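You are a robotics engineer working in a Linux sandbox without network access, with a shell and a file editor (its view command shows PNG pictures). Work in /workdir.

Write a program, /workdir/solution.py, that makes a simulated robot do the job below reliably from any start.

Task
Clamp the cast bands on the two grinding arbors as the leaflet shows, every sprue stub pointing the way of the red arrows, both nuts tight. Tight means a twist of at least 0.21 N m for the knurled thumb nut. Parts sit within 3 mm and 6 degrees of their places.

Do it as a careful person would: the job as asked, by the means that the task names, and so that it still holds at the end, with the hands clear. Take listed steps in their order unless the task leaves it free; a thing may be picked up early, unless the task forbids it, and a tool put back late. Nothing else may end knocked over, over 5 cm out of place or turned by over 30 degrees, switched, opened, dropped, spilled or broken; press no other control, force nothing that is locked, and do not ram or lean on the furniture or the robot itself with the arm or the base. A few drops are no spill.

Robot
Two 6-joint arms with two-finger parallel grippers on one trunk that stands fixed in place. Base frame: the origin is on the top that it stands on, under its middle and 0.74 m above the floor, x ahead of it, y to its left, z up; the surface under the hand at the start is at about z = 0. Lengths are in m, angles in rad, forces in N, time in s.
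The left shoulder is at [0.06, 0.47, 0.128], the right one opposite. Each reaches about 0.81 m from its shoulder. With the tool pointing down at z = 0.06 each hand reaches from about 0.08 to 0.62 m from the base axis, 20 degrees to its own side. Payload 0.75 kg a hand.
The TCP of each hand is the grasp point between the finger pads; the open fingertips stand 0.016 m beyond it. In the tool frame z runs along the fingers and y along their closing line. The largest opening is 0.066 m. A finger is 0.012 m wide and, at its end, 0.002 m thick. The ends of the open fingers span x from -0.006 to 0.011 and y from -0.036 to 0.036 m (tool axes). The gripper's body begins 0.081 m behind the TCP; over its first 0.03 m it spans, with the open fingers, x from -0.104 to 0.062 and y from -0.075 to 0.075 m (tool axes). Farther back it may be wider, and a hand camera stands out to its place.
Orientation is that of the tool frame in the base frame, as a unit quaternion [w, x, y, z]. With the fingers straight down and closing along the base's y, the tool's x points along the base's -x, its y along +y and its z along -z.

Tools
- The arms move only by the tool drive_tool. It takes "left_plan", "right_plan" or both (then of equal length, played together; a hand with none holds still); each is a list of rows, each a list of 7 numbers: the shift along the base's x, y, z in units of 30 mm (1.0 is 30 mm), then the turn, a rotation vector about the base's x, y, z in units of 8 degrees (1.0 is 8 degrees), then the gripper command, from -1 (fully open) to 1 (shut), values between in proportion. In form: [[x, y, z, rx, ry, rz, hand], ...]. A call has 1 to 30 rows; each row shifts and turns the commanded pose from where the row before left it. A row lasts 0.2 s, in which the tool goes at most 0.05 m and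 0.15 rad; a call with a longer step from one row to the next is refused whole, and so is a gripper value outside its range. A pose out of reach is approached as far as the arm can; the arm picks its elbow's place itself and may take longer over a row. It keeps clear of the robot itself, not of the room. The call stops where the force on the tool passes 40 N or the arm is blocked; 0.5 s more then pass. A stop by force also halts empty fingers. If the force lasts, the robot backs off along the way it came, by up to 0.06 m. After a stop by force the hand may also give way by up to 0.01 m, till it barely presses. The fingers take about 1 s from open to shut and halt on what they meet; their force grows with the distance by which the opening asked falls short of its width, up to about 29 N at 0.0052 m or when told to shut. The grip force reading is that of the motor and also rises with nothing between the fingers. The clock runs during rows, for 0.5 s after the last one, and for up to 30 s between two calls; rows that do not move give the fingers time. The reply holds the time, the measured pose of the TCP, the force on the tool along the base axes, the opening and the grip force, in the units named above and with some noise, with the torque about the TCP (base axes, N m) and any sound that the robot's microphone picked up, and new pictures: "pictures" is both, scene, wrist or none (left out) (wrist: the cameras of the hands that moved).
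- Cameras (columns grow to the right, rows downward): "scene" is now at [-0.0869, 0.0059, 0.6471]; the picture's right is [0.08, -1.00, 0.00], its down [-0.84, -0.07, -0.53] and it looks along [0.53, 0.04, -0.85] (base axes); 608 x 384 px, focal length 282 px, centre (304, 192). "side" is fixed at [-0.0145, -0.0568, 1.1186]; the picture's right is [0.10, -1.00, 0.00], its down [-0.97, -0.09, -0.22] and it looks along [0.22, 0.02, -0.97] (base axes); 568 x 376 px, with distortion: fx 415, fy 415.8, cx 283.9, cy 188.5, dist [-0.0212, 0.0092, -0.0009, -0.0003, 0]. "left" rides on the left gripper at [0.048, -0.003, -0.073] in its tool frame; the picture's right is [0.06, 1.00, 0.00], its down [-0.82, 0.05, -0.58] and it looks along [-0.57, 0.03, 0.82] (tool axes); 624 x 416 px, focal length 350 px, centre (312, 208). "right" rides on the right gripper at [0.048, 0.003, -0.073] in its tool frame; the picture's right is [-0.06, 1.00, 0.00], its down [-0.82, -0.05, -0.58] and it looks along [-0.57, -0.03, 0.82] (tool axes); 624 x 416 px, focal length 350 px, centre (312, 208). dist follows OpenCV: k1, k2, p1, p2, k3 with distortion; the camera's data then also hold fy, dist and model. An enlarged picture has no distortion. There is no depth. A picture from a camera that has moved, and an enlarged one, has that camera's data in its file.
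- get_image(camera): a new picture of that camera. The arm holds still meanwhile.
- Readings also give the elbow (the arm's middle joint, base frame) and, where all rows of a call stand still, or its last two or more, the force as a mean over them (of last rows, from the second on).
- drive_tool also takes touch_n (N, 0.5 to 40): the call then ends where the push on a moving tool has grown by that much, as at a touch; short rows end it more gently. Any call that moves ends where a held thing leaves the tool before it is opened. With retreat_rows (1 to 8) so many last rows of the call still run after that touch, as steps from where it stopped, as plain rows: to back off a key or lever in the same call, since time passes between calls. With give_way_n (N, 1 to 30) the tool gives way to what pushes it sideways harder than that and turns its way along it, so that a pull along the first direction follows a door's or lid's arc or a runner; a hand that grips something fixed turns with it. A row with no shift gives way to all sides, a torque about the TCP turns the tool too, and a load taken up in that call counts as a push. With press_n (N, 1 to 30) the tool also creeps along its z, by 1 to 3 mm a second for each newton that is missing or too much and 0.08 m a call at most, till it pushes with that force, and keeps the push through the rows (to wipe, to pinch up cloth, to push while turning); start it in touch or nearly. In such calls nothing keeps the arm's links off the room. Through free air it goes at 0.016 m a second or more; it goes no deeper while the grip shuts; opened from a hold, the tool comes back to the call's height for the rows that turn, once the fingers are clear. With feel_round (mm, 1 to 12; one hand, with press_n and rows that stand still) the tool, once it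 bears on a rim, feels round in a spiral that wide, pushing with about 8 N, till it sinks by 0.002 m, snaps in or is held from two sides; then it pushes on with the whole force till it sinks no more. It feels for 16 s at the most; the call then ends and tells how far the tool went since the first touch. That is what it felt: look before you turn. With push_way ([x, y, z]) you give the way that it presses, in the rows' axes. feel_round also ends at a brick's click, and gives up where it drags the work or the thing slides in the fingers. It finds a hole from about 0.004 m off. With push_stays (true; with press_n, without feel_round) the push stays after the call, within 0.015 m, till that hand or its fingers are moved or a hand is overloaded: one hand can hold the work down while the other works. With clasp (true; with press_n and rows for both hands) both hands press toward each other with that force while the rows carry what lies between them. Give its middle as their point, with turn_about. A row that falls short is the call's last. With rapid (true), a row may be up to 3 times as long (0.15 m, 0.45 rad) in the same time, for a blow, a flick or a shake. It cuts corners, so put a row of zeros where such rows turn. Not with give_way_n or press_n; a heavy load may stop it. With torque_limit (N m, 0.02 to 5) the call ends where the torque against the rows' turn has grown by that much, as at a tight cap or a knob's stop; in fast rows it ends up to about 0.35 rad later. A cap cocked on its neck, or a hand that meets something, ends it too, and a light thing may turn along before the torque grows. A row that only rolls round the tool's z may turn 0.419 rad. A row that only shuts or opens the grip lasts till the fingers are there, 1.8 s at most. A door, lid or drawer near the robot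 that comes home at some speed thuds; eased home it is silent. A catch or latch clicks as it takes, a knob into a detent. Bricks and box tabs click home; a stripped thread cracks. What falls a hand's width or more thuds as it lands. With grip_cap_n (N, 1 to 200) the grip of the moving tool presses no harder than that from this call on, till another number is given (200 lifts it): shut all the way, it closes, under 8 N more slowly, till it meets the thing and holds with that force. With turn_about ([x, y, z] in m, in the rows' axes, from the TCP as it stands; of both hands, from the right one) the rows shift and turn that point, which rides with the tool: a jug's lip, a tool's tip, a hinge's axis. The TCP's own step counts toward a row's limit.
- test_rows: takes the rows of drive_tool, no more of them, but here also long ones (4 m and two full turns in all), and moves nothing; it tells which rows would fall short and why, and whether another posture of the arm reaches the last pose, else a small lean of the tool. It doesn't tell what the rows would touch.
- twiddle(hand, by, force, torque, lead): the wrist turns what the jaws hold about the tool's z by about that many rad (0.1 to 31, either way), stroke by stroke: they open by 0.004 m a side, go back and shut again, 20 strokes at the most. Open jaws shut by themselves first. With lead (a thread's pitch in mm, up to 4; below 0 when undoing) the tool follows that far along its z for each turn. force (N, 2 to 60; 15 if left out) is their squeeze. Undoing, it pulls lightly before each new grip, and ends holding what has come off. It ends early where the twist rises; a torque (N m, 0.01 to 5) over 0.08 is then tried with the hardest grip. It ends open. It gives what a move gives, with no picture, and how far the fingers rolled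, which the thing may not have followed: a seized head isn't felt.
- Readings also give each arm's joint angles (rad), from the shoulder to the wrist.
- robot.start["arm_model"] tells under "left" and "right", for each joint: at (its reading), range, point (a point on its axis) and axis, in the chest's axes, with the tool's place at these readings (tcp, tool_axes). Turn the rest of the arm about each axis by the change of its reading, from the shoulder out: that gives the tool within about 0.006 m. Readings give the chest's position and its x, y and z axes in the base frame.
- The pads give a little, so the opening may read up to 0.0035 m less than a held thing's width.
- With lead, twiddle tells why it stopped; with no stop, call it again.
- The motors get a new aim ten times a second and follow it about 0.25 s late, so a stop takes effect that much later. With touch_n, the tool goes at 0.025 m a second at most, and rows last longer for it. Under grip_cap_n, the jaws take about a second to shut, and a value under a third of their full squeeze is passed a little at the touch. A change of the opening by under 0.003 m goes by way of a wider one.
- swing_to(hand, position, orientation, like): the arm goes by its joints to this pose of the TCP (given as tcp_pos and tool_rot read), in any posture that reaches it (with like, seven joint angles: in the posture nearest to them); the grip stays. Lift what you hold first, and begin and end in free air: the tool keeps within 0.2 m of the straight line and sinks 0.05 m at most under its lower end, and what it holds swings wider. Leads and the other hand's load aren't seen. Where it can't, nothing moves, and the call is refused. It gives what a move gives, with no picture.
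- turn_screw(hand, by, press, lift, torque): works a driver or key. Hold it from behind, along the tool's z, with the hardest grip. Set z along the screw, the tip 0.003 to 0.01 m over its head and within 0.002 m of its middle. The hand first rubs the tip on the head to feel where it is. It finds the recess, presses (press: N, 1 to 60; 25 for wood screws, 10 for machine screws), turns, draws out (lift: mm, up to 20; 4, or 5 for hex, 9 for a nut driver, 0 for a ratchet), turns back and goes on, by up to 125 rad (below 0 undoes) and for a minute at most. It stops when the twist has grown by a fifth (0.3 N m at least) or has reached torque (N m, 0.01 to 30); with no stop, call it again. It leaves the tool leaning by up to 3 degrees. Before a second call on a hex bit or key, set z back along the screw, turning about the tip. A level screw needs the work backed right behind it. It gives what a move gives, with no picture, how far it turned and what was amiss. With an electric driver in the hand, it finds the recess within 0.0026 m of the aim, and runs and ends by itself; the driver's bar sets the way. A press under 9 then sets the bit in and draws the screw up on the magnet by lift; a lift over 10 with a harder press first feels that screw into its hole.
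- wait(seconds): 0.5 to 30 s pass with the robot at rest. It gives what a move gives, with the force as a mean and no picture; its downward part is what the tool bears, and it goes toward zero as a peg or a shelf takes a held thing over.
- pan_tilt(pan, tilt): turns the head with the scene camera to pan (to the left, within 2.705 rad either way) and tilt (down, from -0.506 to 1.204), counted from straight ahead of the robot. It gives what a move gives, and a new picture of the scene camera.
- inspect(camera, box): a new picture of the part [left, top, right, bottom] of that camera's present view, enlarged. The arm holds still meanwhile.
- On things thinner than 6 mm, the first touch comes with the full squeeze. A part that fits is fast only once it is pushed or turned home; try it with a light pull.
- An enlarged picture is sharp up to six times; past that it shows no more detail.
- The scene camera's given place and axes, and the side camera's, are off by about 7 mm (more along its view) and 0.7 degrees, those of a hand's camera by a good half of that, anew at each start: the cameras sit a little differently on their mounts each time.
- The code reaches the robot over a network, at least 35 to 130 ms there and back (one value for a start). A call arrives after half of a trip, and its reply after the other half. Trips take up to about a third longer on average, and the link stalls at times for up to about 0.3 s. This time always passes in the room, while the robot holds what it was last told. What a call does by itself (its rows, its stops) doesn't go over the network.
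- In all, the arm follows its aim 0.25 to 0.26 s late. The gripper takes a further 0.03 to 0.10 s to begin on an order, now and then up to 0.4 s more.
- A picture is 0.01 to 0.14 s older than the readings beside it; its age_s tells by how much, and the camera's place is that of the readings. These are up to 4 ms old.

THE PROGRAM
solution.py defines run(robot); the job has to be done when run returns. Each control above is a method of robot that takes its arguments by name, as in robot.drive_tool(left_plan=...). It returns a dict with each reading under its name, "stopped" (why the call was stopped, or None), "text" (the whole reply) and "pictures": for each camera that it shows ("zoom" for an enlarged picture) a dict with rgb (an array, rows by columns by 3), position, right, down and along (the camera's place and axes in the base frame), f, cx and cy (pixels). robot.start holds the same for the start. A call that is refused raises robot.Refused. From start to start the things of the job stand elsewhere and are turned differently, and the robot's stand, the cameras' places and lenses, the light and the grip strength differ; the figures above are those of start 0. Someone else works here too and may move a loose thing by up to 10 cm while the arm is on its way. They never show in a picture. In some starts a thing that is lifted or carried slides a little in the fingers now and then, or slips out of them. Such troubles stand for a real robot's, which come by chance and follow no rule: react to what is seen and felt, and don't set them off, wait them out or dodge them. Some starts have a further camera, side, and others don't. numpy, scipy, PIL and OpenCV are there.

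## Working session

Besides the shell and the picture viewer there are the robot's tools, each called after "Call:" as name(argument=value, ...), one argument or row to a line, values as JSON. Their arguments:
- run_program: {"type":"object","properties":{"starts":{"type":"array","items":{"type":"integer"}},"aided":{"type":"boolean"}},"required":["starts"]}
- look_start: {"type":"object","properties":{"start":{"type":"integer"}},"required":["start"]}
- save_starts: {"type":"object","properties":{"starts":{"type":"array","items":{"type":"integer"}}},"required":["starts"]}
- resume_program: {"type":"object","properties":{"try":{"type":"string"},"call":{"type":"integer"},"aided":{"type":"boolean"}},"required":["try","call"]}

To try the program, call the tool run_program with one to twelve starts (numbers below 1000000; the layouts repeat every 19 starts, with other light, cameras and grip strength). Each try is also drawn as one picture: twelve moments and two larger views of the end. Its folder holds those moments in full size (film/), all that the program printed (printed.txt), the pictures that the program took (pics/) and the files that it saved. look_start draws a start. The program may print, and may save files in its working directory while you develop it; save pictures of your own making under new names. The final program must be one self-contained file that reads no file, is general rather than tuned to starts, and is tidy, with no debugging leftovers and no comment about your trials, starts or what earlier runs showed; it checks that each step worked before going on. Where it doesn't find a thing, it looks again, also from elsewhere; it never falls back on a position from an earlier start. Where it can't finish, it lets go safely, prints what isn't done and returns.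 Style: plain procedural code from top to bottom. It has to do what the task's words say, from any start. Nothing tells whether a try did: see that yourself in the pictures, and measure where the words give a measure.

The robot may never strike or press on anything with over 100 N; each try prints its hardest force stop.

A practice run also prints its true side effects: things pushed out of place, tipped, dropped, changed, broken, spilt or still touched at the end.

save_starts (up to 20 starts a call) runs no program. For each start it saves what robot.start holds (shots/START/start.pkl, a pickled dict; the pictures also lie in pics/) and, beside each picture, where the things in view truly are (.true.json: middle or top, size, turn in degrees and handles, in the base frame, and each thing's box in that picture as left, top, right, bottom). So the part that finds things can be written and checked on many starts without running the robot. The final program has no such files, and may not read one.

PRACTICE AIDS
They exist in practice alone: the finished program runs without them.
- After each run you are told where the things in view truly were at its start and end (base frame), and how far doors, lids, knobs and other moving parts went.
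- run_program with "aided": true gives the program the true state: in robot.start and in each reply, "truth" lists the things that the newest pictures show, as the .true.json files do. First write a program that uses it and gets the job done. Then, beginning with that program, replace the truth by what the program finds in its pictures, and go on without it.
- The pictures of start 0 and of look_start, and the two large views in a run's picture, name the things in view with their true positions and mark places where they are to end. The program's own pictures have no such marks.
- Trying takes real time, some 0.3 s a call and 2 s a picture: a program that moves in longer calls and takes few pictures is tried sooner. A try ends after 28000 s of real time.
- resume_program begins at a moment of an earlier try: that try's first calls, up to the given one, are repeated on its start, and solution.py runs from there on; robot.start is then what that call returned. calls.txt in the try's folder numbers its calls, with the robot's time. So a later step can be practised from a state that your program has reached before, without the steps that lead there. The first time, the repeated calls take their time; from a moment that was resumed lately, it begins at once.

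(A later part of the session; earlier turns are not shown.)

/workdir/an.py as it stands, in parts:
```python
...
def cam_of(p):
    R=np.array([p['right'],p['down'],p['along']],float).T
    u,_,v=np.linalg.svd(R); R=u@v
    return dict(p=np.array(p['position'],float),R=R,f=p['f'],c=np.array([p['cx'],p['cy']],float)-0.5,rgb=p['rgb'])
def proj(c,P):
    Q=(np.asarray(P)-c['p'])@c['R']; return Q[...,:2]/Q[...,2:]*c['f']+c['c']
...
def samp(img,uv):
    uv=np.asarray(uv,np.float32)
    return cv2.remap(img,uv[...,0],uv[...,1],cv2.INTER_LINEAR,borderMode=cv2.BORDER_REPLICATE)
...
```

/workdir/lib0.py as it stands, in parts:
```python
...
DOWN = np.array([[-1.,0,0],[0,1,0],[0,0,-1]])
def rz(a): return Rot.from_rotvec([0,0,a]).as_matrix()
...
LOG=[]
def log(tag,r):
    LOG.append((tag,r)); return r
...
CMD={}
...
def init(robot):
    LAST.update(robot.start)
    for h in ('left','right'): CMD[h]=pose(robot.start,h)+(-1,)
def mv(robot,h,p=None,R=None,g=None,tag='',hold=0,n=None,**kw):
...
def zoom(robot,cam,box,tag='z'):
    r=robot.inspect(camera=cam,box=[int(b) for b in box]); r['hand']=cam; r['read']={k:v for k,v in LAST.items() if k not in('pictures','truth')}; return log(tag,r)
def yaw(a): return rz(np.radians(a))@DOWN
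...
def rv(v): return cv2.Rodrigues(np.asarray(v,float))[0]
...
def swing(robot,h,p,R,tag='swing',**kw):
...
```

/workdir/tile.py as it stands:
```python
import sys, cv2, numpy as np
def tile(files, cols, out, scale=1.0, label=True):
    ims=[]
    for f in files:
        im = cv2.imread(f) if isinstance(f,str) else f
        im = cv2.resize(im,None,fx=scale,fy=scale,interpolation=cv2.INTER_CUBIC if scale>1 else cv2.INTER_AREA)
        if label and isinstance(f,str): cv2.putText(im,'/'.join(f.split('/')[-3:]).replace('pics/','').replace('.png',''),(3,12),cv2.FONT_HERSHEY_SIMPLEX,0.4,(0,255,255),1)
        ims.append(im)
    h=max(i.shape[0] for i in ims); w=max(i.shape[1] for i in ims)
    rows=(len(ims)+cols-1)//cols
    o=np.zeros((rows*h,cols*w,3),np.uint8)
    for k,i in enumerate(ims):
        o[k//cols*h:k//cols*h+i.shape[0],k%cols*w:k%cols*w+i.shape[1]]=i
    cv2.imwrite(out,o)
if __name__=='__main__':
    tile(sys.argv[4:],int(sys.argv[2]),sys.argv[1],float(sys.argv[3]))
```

View /workdir/v/a.png

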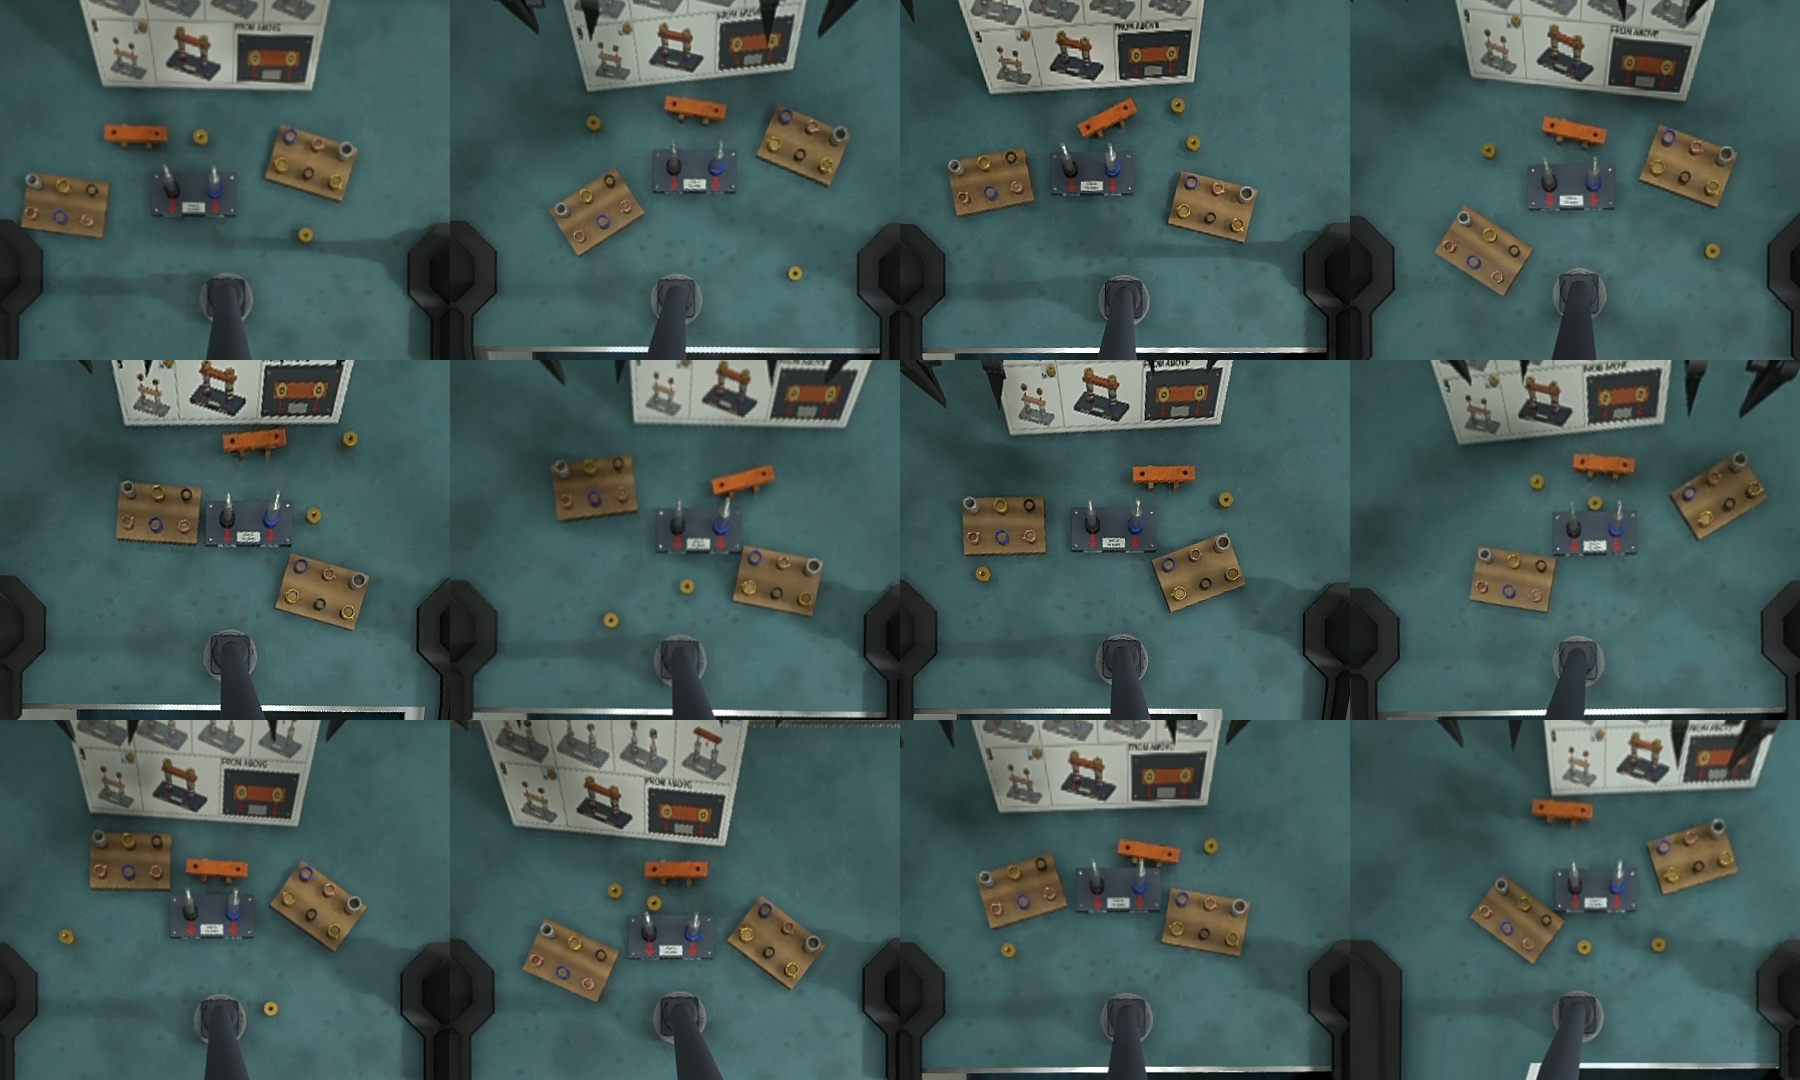

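```bash
cd /workdir; sed -n '/^def cam_of/,/^def load/p' an.py | grep -v '^def load' >> lib0.py; sed -n '/^def samp/,/^def edges/p' an.py | grep -v '^def edges' >> lib0.py; cat >> lib0.py <<'EOF'
def show(*a): pass
def plate_wide(c):
    xs=np.arange(0.05,0.45,0.002);ys=np.arange(-0.3,0.3,0.002)
    X,Y=np.meshgrid(xs,ys,indexing='ij')
    o=samp(c['rgb'].astype(np.float32),proj(c,np.stack([X,Y,0*X+0.01],-1)))
    red=np.clip((o[...,0]-np.maximum(o[...,1],o[...,2])*1.3)/(o[...,0]+10),0,0.3)*(o[...,2]>0.7*o[...,1])
    wh=np.clip((o.min(2)-90)/150,0,0.3)
    T=np.zeros((25,65),np.float32);W=T.copy()
    T[5:17,9:14]=1;T[5:17,51:56]=1;W[5:15,22:44]=1
    s=np.minimum(cv2.matchTemplate(red.astype(np.float32),T-T.mean(),cv2.TM_CCORR),0.4*cv2.matchTemplate(wh.astype(np.float32),W-W.mean(),cv2.TM_CCORR))
    i,j=np.unravel_index(s.argmax(),s.shape)
    return np.array([xs[i]+0.05,ys[j]+0.064,0])
def boxat(c,P,k,w=624,h=416):
    u=proj(c,P); u=np.clip(u,[w/k/2,h/k/2],[w-w/k/2,h-h/k/2])
    return [u[0]-w/k/2,u[1]-h/k/2,u[0]+w/k/2,u[1]+h/k/2]
EOF
cat lib0.py > solution.py; cat >> solution.py <<'EOF'
def run(robot):
    init(robot); log('start',robot.start)
    T=robot.start['truth']; T=T if isinstance(T,list) else T['things']
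    O=plate_wide(cam_of(robot.start['pictures']['scene'])); print(O)
    for h,s in (('left',1),('right',-1)): swing(robot,h,[0.28,0.45*s,0.25],yaw(0))
    c=cam_of(log('head',robot.pan_tilt(pan=0.0,tilt=1.15))['pictures']['scene'])
    for x in (0.36,0.1):
        for y in (0.27,0,-0.27): zoom(robot,'scene',boxat(c,[x,y,0],2.6*290/c['f'],608,384),'tile')
    zoom(robot,'scene',boxat(c,O+[0,0,0.03],6,608,384),'splate')
    for h,s in (('left',1),('right',-1)):
        for a,back,z in ((0,0.06,0.16),(0,0.04,0.22),(-45,0.06,0.16),(-90,0.04,0.16),(-90,0.04,0.2),(-45,0.04,0.14),(0,0.04,0.14),(45,0.05,0.16),(0,0.0,0.14)):
            R=yaw(a*s)
            mv(robot,h,O+R[:,0]*back+[0,0,z],R,tag='plate',pictures='wrist')
        mine=[t for t in T if t['centre'][1]*s>0 and ('band' in t['name'] or 'spacer' in t['name'] or 'collar' in t['name'] or 'nut' in t['name'] or 'bar' in t['name'])]
        for k,t in enumerate(mine):
            P=np.array(t['centre']); R=yaw(-s*(0,50,90)[k%3])
            if 'bar' in t['name'] or 'nut' in t['name']: R=yaw(-90*s)
            z=0.075 if np.linalg.norm(P-O)>0.15 and P[0]<0.33 else 0.12
            mv(robot,h,np.r_[CMD[h][0][:2],0.15])
            mv(robot,h,np.r_[P[:2]+R[:2,0]*0.012,0.15],R)
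            r=mv(robot,h,np.r_[P[:2]+R[:2,0]*0.012,z],R,tag='part',pictures='wrist'); r['thing']=t
            zoom(robot,h,boxat(cam_of(r['pictures'][h]),P,2.5),'partz')['thing']=t
        mv(robot,h,np.r_[CMD[h][0][:2],0.2])
        swing(robot,h,[0.28,0.45*s,0.25],yaw(0))
    pickle.dump(LOG,open('log.pkl','wb'))
EOF
```

```text
(no output)
```

Call:
run_program(
  starts=[0,22,24,9],
  aided=true,
)

```text
start 0: the program ran to its end; ended at 119 s after 92 calls; force stops 0; side effects: none; picture: runs/007_start0/film.png
truly, at the start (base frame, m): cast rose gold band middle [0.169, 0.377, 0.024], turned -57.0 degrees; blue spacer middle [0.161, 0.324, 0.024], turned 150.0 degrees; cast rose gold band middle [0.154, 0.271, 0.024], turned 97.0 degrees; small clamp collar middle [0.227, 0.371, 0.028], turned -32.0 degrees; cast yellow gold band middle [0.222, 0.317, 0.024], turned 21.0 degrees; black spacer middle [0.213, 0.262, 0.024], turned 174.0 degrees; cast yellow gold band middle [0.267, -0.106, 0.024], turned 64.0 degrees; black spacer middle [0.25, -0.16, 0.024], turned 11.0 degrees; cast yellow gold band middle [0.233, -0.214, 0.024], turned -142.0 degrees; blue spacer middle [0.323, -0.124, 0.024], turned -65.0 degrees; cast rose gold band middle [0.307, -0.179, 0.024], turned -118.0 degrees; large clamp collar middle [0.292, -0.23, 0.028], turned 89.0 degrees; orange bridge bar middle [0.327, 0.179, 0.018], turned -91.0 degrees; knurled thumb nut middle [0.326, 0.052, 0.008], turned -29.0 degrees; knurled thumb nut middle [0.133, -0.158, 0.008], turned -95.0 degrees; left ring board middle [0.19, 0.32, 0.012], turned -97.0 degrees
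truly, at the end (base frame, m): cast rose gold band middle [0.169, 0.377, 0.024], turned -57.0 degrees; blue spacer middle [0.161, 0.324, 0.024], turned 150.0 degrees; cast rose gold band middle [0.154, 0.271, 0.024], turned 97.0 degrees; small clamp collar middle [0.227, 0.371, 0.028], turned -32.0 degrees; cast yellow gold band middle [0.222, 0.317, 0.024], turned 21.0 degrees; black spacer middle [0.213, 0.262, 0.024], turned 174.0 degrees; cast yellow gold band middle [0.267, -0.106, 0.024], turned 64.0 degrees; black spacer middle [0.25, -0.16, 0.024], turned 11.0 degrees; cast yellow gold band middle [0.233, -0.214, 0.024], turned -142.0 degrees; blue spacer middle [0.323, -0.124, 0.024], turned -65.0 degrees; cast rose gold band middle [0.307, -0.179, 0.024], turned -118.0 degrees; large clamp collar middle [0.292, -0.23, 0.028], turned 89.0 degrees; orange bridge bar middle [0.327, 0.179, 0.018], turned -91.0 degrees; knurled thumb nut middle [0.326, 0.052, 0.008], turned -29.0 degrees; knurled thumb nut middle [0.133, -0.158, 0.008], turned -95.0 degrees; left ring board middle [0.19, 0.32, 0.012], turned -97.0 degrees
[0.204 0.05  0.   ]

start 22: the program ran to its end; ended at 116 s after 92 calls; force stops 0; side effects: none; picture: runs/007_start22/film.png
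truly, at the start (base frame, m): cast rose gold band middle [0.097, 0.247, 0.024], turned -83.0 degrees; blue spacer middle [0.067, 0.203, 0.024], turned 124.0 degrees; cast rose gold band middle [0.038, 0.159, 0.024], turned 71.0 degrees; small clamp collar middle [0.147, 0.217, 0.028], turned -58.0 degrees; cast yellow gold band middle [0.119, 0.17, 0.024], turned -5.0 degrees; black spacer middle [0.088, 0.124, 0.024], turned 148.0 degrees; cast yellow gold band middle [0.244, -0.146, 0.024], turned 60.0 degrees; black spacer middle [0.224, -0.2, 0.024], turned 7.0 degrees; cast yellow gold band middle [0.203, -0.253, 0.024], turned -146.0 degrees; blue spacer middle [0.299, -0.169, 0.024], turned -69.0 degrees; cast rose gold band middle [0.279, -0.223, 0.024], turned -122.0 degrees; large clamp collar middle [0.261, -0.272, 0.028], turned 85.0 degrees; orange bridge bar middle [0.316, 0.01, 0.018], turned -103.0 degrees; knurled thumb nut middle [0.284, 0.175, 0.008], turned 136.0 degrees; knurled thumb nut middle [0.087, -0.256, 0.008], turned 70.0 degrees; wooden rest middle [0.316, 0.01, 0.007], turned -103.0 degrees
truly, at the end (base frame, m): cast rose gold band middle [0.097, 0.247, 0.024], turned -83.0 degrees; blue spacer middle [0.067, 0.203, 0.024], turned 124.0 degrees; cast rose gold band middle [0.038, 0.159, 0.024], turned 71.0 degrees; small clamp collar middle [0.147, 0.217, 0.028], turned -58.0 degrees; cast yellow gold band middle [0.119, 0.17, 0.024], turned -5.0 degrees; black spacer middle [0.088, 0.124, 0.024], turned 148.0 degrees; cast yellow gold band middle [0.244, -0.146, 0.024], turned 60.0 degrees; black spacer middle [0.224, -0.2, 0.024], turned 7.0 degrees; cast yellow gold band middle [0.203, -0.253, 0.024], turned -146.0 degrees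; blue spacer middle [0.299, -0.169, 0.024], turned -69.0 degrees; cast rose gold band middle [0.279, -0.223, 0.024], turned -122.0 degrees; large clamp collar middle [0.261, -0.272, 0.028], turned 85.0 degrees; orange bridge bar middle [0.316, 0.01, 0.018], turned -103.0 degrees; knurled thumb nut middle [0.284, 0.175, 0.008], turned 136.0 degrees; knurled thumb nut middle [0.087, -0.256, 0.008], turned 70.0 degrees; right ring board middle [0.252, -0.21, 0.012], turned -110.0 degrees
[0.23  0.006 0.   ]

start 24: the program ran to its end; ended at 114 s after 92 calls; force stops 0; side effects: none; picture: runs/007_start24/film.png
truly, at the start (base frame, m): cast rose gold band middle [0.313, 0.223, 0.024], turned -42.0 degrees; blue spacer middle [0.319, 0.17, 0.024], turned 165.0 degrees; cast rose gold band middle [0.325, 0.117, 0.024], turned 112.0 degrees; small clamp collar middle [0.371, 0.232, 0.028], turned -17.0 degrees; cast yellow gold band middle [0.38, 0.179, 0.024], turned 36.0 degrees; black spacer middle [0.385, 0.123, 0.024], turned -171.0 degrees; cast yellow gold band middle [0.147, -0.131, 0.024], turned 69.0 degrees; black spacer middle [0.136, -0.187, 0.024], turned 16.0 degrees; cast yellow gold band middle [0.125, -0.242, 0.024], turned -137.0 degrees; blue spacer middle [0.206, -0.144, 0.024], turned -60.0 degrees; cast rose gold band middle [0.195, -0.2, 0.024], turned -113.0 degrees; large clamp collar middle [0.185, -0.252, 0.028], turned 94.0 degrees; orange bridge bar middle [0.358, -0.118, 0.018], turned -75.0 degrees; knurled thumb nut middle [0.083, 0.136, 0.008], turned -142.0 degrees; knurled thumb nut middle [0.151, -0.013, 0.008], turned -176.0 degrees; wooden rest middle [0.358, -0.118, 0.007], turned -75.0 degrees
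truly, at the end (base frame, m): cast rose gold band middle [0.313, 0.223, 0.024], turned -42.0 degrees; blue spacer middle [0.319, 0.17, 0.024], turned 165.0 degrees; cast rose gold band middle [0.325, 0.117, 0.024], turned 112.0 degrees; small clamp collar middle [0.371, 0.232, 0.028], turned -17.0 degrees; cast yellow gold band middle [0.38, 0.179, 0.024], turned 36.0 degrees; black spacer middle [0.385, 0.123, 0.024], turned -171.0 degrees; cast yellow gold band middle [0.147, -0.131, 0.024], turned 69.0 degrees; black spacer middle [0.136, -0.187, 0.024], turned 16.0 degrees; cast yellow gold band middle [0.125, -0.242, 0.024], turned -137.0 degrees; blue spacer middle [0.206, -0.144, 0.024], turned -60.0 degrees; cast rose gold band middle [0.195, -0.2, 0.024], turned -113.0 degrees; large clamp collar middle [0.185, -0.252, 0.028], turned 94.0 degrees; orange bridge bar middle [0.358, -0.118, 0.018], turned -75.0 degrees; knurled thumb nut middle [0.083, 0.136, 0.008], turned -142.0 degrees; knurled thumb nut middle [0.151, -0.013, 0.008], turned -176.0 degrees; right ring board middle [0.166, -0.192, 0.012], turned -101.0 degrees
[ 0.264 -0.048  0.   ]

start 9: the program ran to its end; ended at 115 s after 92 calls; force stops 0; side effects: none; picture: runs/007_start9/film.png
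truly, at the start (base frame, m): cast rose gold band middle [0.114, 0.273, 0.024], turned -74.0 degrees; blue spacer middle [0.091, 0.225, 0.024], turned 133.0 degrees; cast rose gold band middle [0.069, 0.177, 0.024], turned 80.0 degrees; small clamp collar middle [0.169, 0.251, 0.028], turned -49.0 degrees; cast yellow gold band middle [0.148, 0.201, 0.024], turned 4.0 degrees; black spacer middle [0.124, 0.15, 0.024], turned 157.0 degrees; cast yellow gold band middle [0.164, -0.129, 0.024], turned 42.0 degrees; black spacer middle [0.129, -0.174, 0.024], turned -11.0 degrees; cast yellow gold band middle [0.093, -0.218, 0.024], turned -164.0 degrees; blue spacer middle [0.21, -0.167, 0.024], turned -87.0 degrees; cast rose gold band middle [0.175, -0.212, 0.024], turned -140.0 degrees; large clamp collar middle [0.143, -0.254, 0.028], turned 67.0 degrees; orange bridge bar middle [0.29, 0.005, 0.018], turned -90.0 degrees; knurled thumb nut middle [0.252, 0.124, 0.008], turned -137.0 degrees; knurled thumb nut middle [0.228, 0.048, 0.008], turned 170.0 degrees; wooden rest middle [0.29, 0.005, 0.007], turned -90.0 degrees
truly, at the end (base frame, m): cast rose gold band middle [0.114, 0.273, 0.024], turned -74.0 degrees; blue spacer middle [0.091, 0.225, 0.024], turned 133.0 degrees; cast rose gold band middle [0.069, 0.177, 0.024], turned 80.0 degrees; small clamp collar middle [0.169, 0.251, 0.028], turned -49.0 degrees; cast yellow gold band middle [0.148, 0.201, 0.024], turned 4.0 degrees; black spacer middle [0.124, 0.15, 0.024], turned 157.0 degrees; cast yellow gold band middle [0.164, -0.129, 0.024], turned 42.0 degrees; black spacer middle [0.129, -0.174, 0.024], turned -11.0 degrees; cast yellow gold band middle [0.093, -0.218, 0.024], turned -164.0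 degrees; blue spacer middle [0.21, -0.167, 0.024], turned -87.0 degrees; cast rose gold band middle [0.175, -0.212, 0.024], turned -140.0 degrees; large clamp collar middle [0.143, -0.254, 0.028], turned 67.0 degrees; orange bridge bar middle [0.29, 0.005, 0.018], turned -90.0 degrees; knurled thumb nut middle [0.252, 0.124, 0.008], turned -137.0 degrees; knurled thumb nut middle [0.228, 0.048, 0.008], turned 170.0 degrees; right ring board middle [0.152, -0.193, 0.012], turned -128.0 degrees
[0.166 0.026 0.   ]
```

```bash
cd /workdir; cat lib0.py > solution.py; cat >> solution.py <<'EOF'
def lean(a,p): return rz(np.radians(a))@rv([0,-np.radians(p),0])@DOWN
def run(robot):
    init(robot); log('start',robot.start)
    h='left'
    swing(robot,h,[0.18,0.18,0.16],lean(-60,45))
    r=mv(robot,h,[0.18,0.175,0.075],pictures='wrist',tag='arb')
    c=cam_of(r['pictures'][h]); zoom(robot,h,boxat(c,[0.2185,0.1095,0.055],1.7),'arbz');zoom(robot,h,boxat(c,[0.2185,0.0255,0.055],2.4),'arbz')
    mv(robot,h,[0.18,0.175,0.2])
    r=swing(robot,h,[0.25,0.08,0.36],lean(0,35))
    mv(robot,h,g=0.33,hold=2)
    c=cam_of(log('head',robot.pan_tilt(pan=0.2,tilt=0.6))['pictures']['scene'])
    zoom(robot,'scene',boxat(c,[0.23,0.08,0.38],3,608,384),'grip')
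    swing(robot,h,[0.25,0.08,0.36],lean(0,0)@rz(np.radians(90)))
    zoom(robot,'scene',boxat(c,[0.25,0.08,0.42],1.8,608,384),'grip')
    mv(robot,h,[0.28,0.4,0.3])
    h='right'
    swing(robot,h,[0.23,-0.30,0.14],lean(70,45))
    r=mv(robot,h,[0.235,-0.29,0.04],pictures='wrist',tag='ring')
    c=cam_of(r['pictures'][h])
    for P,k in (([0.233,-0.214,0.024],4),([0.292,-0.23,0.026],4),([0.25,-0.16,0.024],5)): zoom(robot,h,boxat(c,P,k),'ringz')
    mv(robot,h,[0.2,-0.29,0.12])
    mv(robot,h,[0.125,-0.22,0.12],lean(80,45))
    r=mv(robot,h,[0.125,-0.21,0.03],pictures='wrist',tag='nut')
    c=cam_of(r['pictures'][h]); zoom(robot,h,boxat(c,[0.133,-0.158,0.008],3.5),'nutz')
    mv(robot,h,[0.2,-0.29,0.2])
    pickle.dump(LOG,open('log.pkl','wb'))
EOF
```

```text
(no output)
```

Call:
run_program(
  starts=[0],
  aided=true,
)

```text
start 0: the program crashed; ended at 12 s after 10 calls; force stops 0; side effects: none; picture: runs/008_start0/film.png
truly, at the start (base frame, m): cast rose gold band middle [0.169, 0.377, 0.024], turned -57.0 degrees; blue spacer middle [0.161, 0.324, 0.024], turned 150.0 degrees; cast rose gold band middle [0.154, 0.271, 0.024], turned 97.0 degrees; small clamp collar middle [0.227, 0.371, 0.028], turned -32.0 degrees; cast yellow gold band middle [0.222, 0.317, 0.024], turned 21.0 degrees; black spacer middle [0.213, 0.262, 0.024], turned 174.0 degrees; cast yellow gold band middle [0.267, -0.106, 0.024], turned 64.0 degrees; black spacer middle [0.25, -0.16, 0.024], turned 11.0 degrees; cast yellow gold band middle [0.233, -0.214, 0.024], turned -142.0 degrees; blue spacer middle [0.323, -0.124, 0.024], turned -65.0 degrees; cast rose gold band middle [0.307, -0.179, 0.024], turned -118.0 degrees; large clamp collar middle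 [0.292, -0.23, 0.028], turned 89.0 degrees; orange bridge bar middle [0.327, 0.179, 0.018], turned -91.0 degrees; knurled thumb nut middle [0.326, 0.052, 0.008], turned -29.0 degrees; knurled thumb nut middle [0.133, -0.158, 0.008], turned -95.0 degrees; left ring board middle [0.19, 0.32, 0.012], turned -97.0 degrees
truly, at the end (base frame, m): cast rose gold band middle [0.169, 0.377, 0.024], turned -57.0 degrees; blue spacer middle [0.161, 0.324, 0.024], turned 150.0 degrees; cast rose gold band middle [0.154, 0.271, 0.024], turned 97.0 degrees; small clamp collar middle [0.227, 0.371, 0.028], turned -32.0 degrees; cast yellow gold band middle [0.222, 0.317, 0.024], turned 21.0 degrees; black spacer middle [0.213, 0.262, 0.024], turned 174.0 degrees; cast yellow gold band middle [0.267, -0.106, 0.024], turned 64.0 degrees; black spacer middle [0.25, -0.16, 0.024], turned 11.0 degrees; cast yellow gold band middle [0.233, -0.214, 0.024], turned -142.0 degrees; blue spacer middle [0.323, -0.124, 0.024], turned -65.0 degrees; cast rose gold band middle [0.307, -0.179, 0.024], turned -118.0 degrees; large clamp collar middle [0.292, -0.23, 0.028], turned 89.0 degrees; orange bridge bar middle [0.327, 0.179, 0.018], turned -91.0 degrees; knurled thumb nut middle [0.326, 0.052, 0.008], turned -29.0 degrees; knurled thumb nut middle [0.133, -0.158, 0.008], turned -95.0 degrees; wooden rest middle [0.327, 0.179, 0.007], turned -91.0 degrees
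Traceback (most recent call last):
  File "solution.py", line 116, in run
    swing(robot,h,[0.25,0.08,0.36],lean(0,0)@rz(np.radians(90)))
    ~~~~~^^^^^^^^^^^^^^^^^^^^^^^^^^^^^^^^^^^^^^^^^^^^^^^^^^^^^^^
  File "solution.py", line 70, in swing
    r=robot.swing_to(hand=h,position=list(map(float,p)),orientation=[w,x,y,z],**kw)
Refused: it found no way there; nothing moved
```

```bash
cd /workdir; python3 tile.py v/a.png 3 1.0 runs/008_start0/pics/*zoom.png runs/008_start0/pics/0[12]*_right.png;  ls runs/008_start0/pics/*.png
```

```text
runs/008_start0/pics/000_left.png
runs/008_start0/pics/000_right.png
runs/008_start0/pics/000_scene.png
runs/008_start0/pics/000_side.png
runs/008_start0/pics/002_left.png
runs/008_start0/pics/003_zoom.png
runs/008_start0/pics/004_zoom.png
runs/008_start0/pics/009_scene.png
runs/008_start0/pics/010_zoom.png[ WARN:0@0.051] global loadsave.cpp:275 findDecoder imread_('runs/008_start0/pics/0[12]*_right.png'): can't open/read file: check file path/integrity
Traceback (most recent call last):
  File "/workdir/tile.py", line 16, in <module>
    tile(sys.argv[4:],int(sys.argv[2]),sys.argv[1],float(sys.argv[3]))
    ~~~~^^^^^^^^^^^^^^^^^^^^^^^^^^^^^^^^^^^^^^^^^^^^^^^^^^^^^^^^^^^^^^
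  File "/workdir/tile.py", line 6, in tile
    im = cv2.resize(im,None,fx=scale,fy=scale,interpolation=cv2.INTER_CUBIC if scale>1 else cv2.INTER_AREA)
cv2.error: OpenCV(4.12.0) /io/opencv/modules/imgproc/src/resize.cpp:4208: error: (-215:Assertion failed) !ssize.empty() in function 'resize'
```

View /workdir/v/a.png

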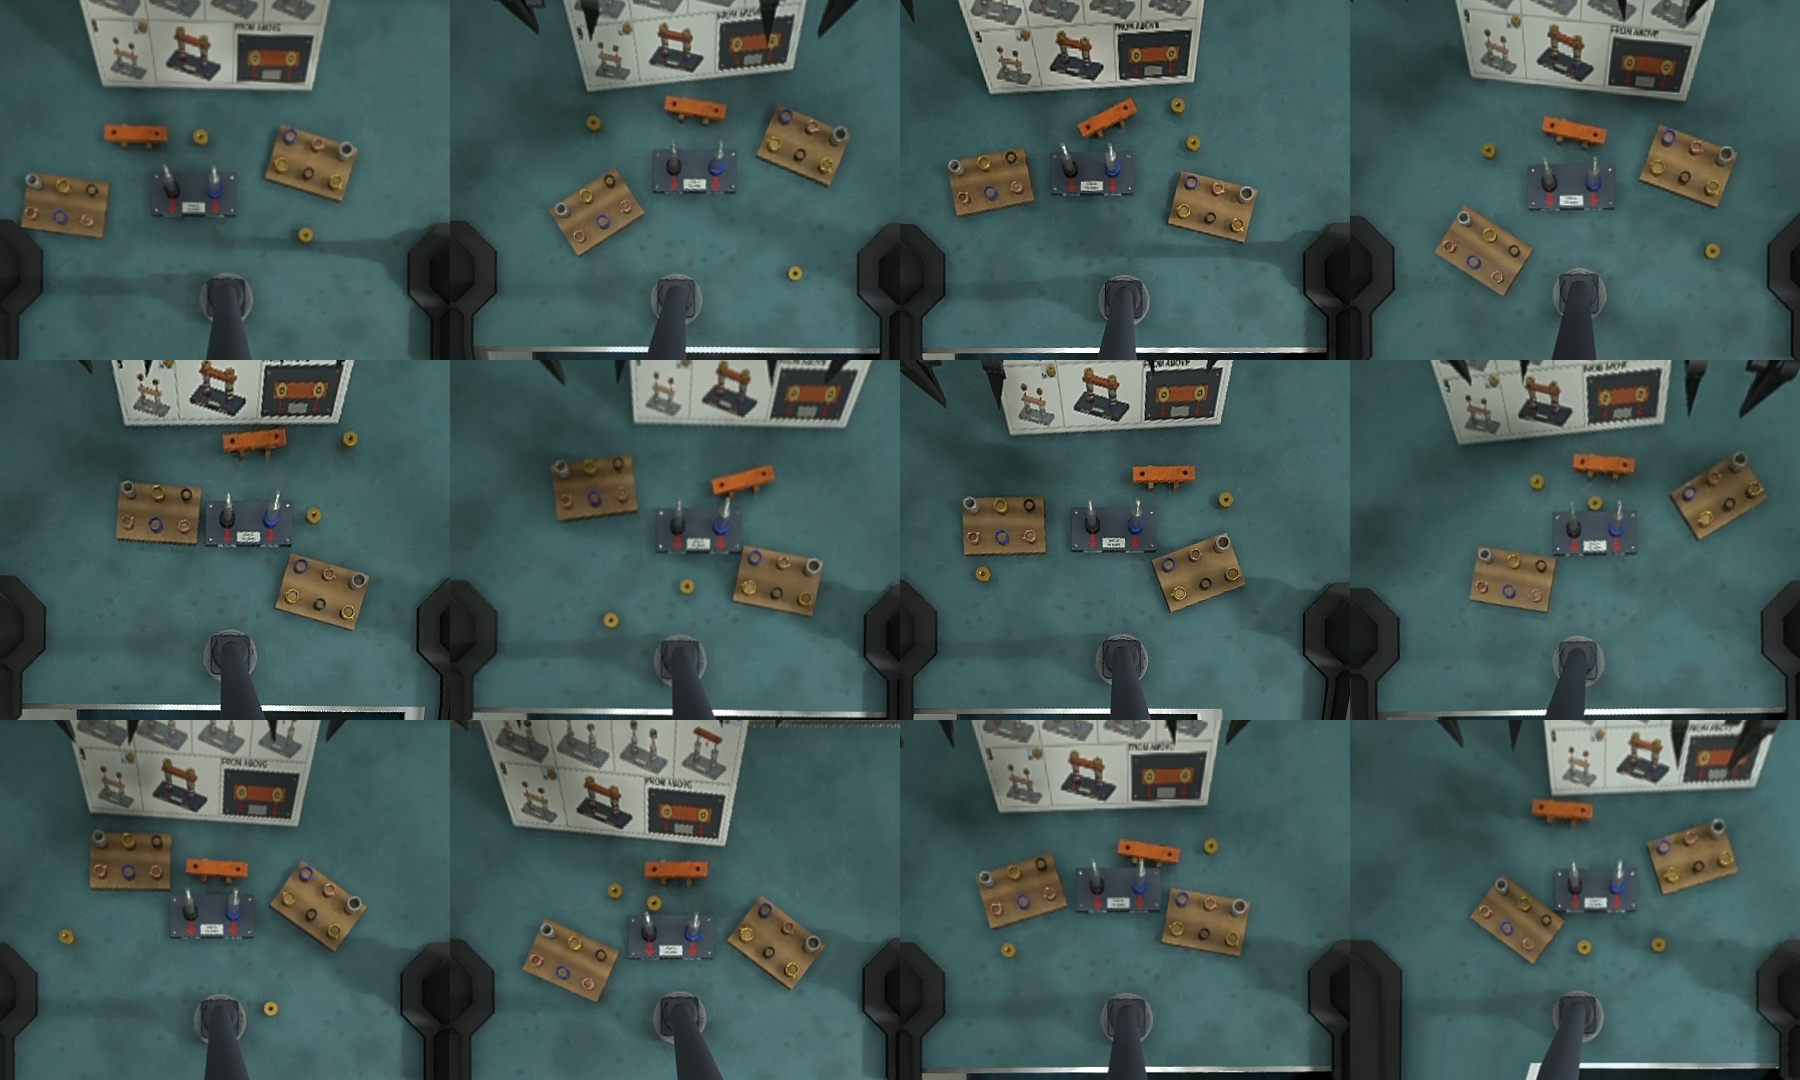

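```bash
cd /workdir; python3 - <<'EOF'
s=open('solution.py').read()
s=s.replace("""    r=swing(robot,h,[0.25,0.08,0.36],lean(0,35))
""","""    r=mv(robot,h,[0.25,0.1,0.26],lean(0,-25))
""").replace("boxat(c,[0.23,0.08,0.38],3,608,384)","boxat(c,[0.26,0.1,0.29],3,608,384)").replace("swing(robot,h,[0.25,0.08,0.36],lean(0,0)@rz(np.radians(90)))","mv(robot,h,[0.25,0.1,0.24],lean(0,-25)@rz(np.radians(90)))").replace("[0.25,0.08,0.42],1.8","[0.28,0.1,0.30],2.0").replace("mv(robot,h,[0.28,0.4,0.3])","mv(robot,h,[0.28,0.4,0.25],yaw(0))").replace("tilt=0.6","tilt=0.8")
open('solution.py','w').write(s)
EOF
```

```text
(no output)
```

Call:
run_program(
  starts=[0],
  aided=true,
)

```text
start 0: the program ran to its end; ended at 29 s after 22 calls; force stops 0; side effects: none; picture: runs/009_start0/film.png
truly, at the start (base frame, m): cast rose gold band middle [0.169, 0.377, 0.024], turned -57.0 degrees; blue spacer middle [0.161, 0.324, 0.024], turned 150.0 degrees; cast rose gold band middle [0.154, 0.271, 0.024], turned 97.0 degrees; small clamp collar middle [0.227, 0.371, 0.028], turned -32.0 degrees; cast yellow gold band middle [0.222, 0.317, 0.024], turned 21.0 degrees; black spacer middle [0.213, 0.262, 0.024], turned 174.0 degrees; cast yellow gold band middle [0.267, -0.106, 0.024], turned 64.0 degrees; black spacer middle [0.25, -0.16, 0.024], turned 11.0 degrees; cast yellow gold band middle [0.233, -0.214, 0.024], turned -142.0 degrees; blue spacer middle [0.323, -0.124, 0.024], turned -65.0 degrees; cast rose gold band middle [0.307, -0.179, 0.024], turned -118.0 degrees; large clamp collar middle [0.292, -0.23, 0.028], turned 89.0 degrees; orange bridge bar middle [0.327, 0.179, 0.018], turned -91.0 degrees; knurled thumb nut middle [0.326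, 0.052, 0.008], turned -29.0 degrees; knurled thumb nut middle [0.133, -0.158, 0.008], turned -95.0 degrees; left ring board middle [0.19, 0.32, 0.012], turned -97.0 degrees
truly, at the end (base frame, m): cast rose gold band middle [0.169, 0.377, 0.024], turned -57.0 degrees; blue spacer middle [0.161, 0.324, 0.024], turned 150.0 degrees; cast rose gold band middle [0.154, 0.271, 0.024], turned 97.0 degrees; small clamp collar middle [0.227, 0.371, 0.028], turned -32.0 degrees; cast yellow gold band middle [0.222, 0.317, 0.024], turned 21.0 degrees; black spacer middle [0.213, 0.262, 0.024], turned 174.0 degrees; cast yellow gold band middle [0.267, -0.106, 0.024], turned 64.0 degrees; black spacer middle [0.25, -0.16, 0.024], turned 11.0 degrees; cast yellow gold band middle [0.233, -0.214, 0.024], turned -142.0 degrees; blue spacer middle [0.323, -0.124, 0.024], turned -65.0 degrees; cast rose gold band middle [0.307, -0.179, 0.024], turned -118.0 degrees; large clamp collar middle [0.292, -0.23, 0.028], turned 89.0 degrees; orange bridge bar middle [0.327, 0.179, 0.018], turned -91.0 degrees; knurled thumb nut middle [0.326, 0.052, 0.008], turned -29.0 degrees; knurled thumb nut middle [0.133, -0.158, 0.008], turned -95.0 degrees; left ring board middle [0.19, 0.32, 0.012], turned -97.0 degrees
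```

```bash
cd /workdir; rm v/*.png; python3 tile.py v/a.png 3 1.0 runs/009_start0/pics/*zoom.png runs/009_start0/pics/002_left.png;  ls runs/009_start0/pics/*.png | xargs -n1 basename | tr '\n' ' '
```

```text
000_left.png 000_right.png 000_scene.png 000_side.png 002_left.png 003_zoom.png 004_zoom.png 010_scene.png 011_zoom.png 013_zoom.png 017_right.png 018_zoom.png 019_zoom.png 020_zoom.png 024_right.png 025_zoom.png 
```

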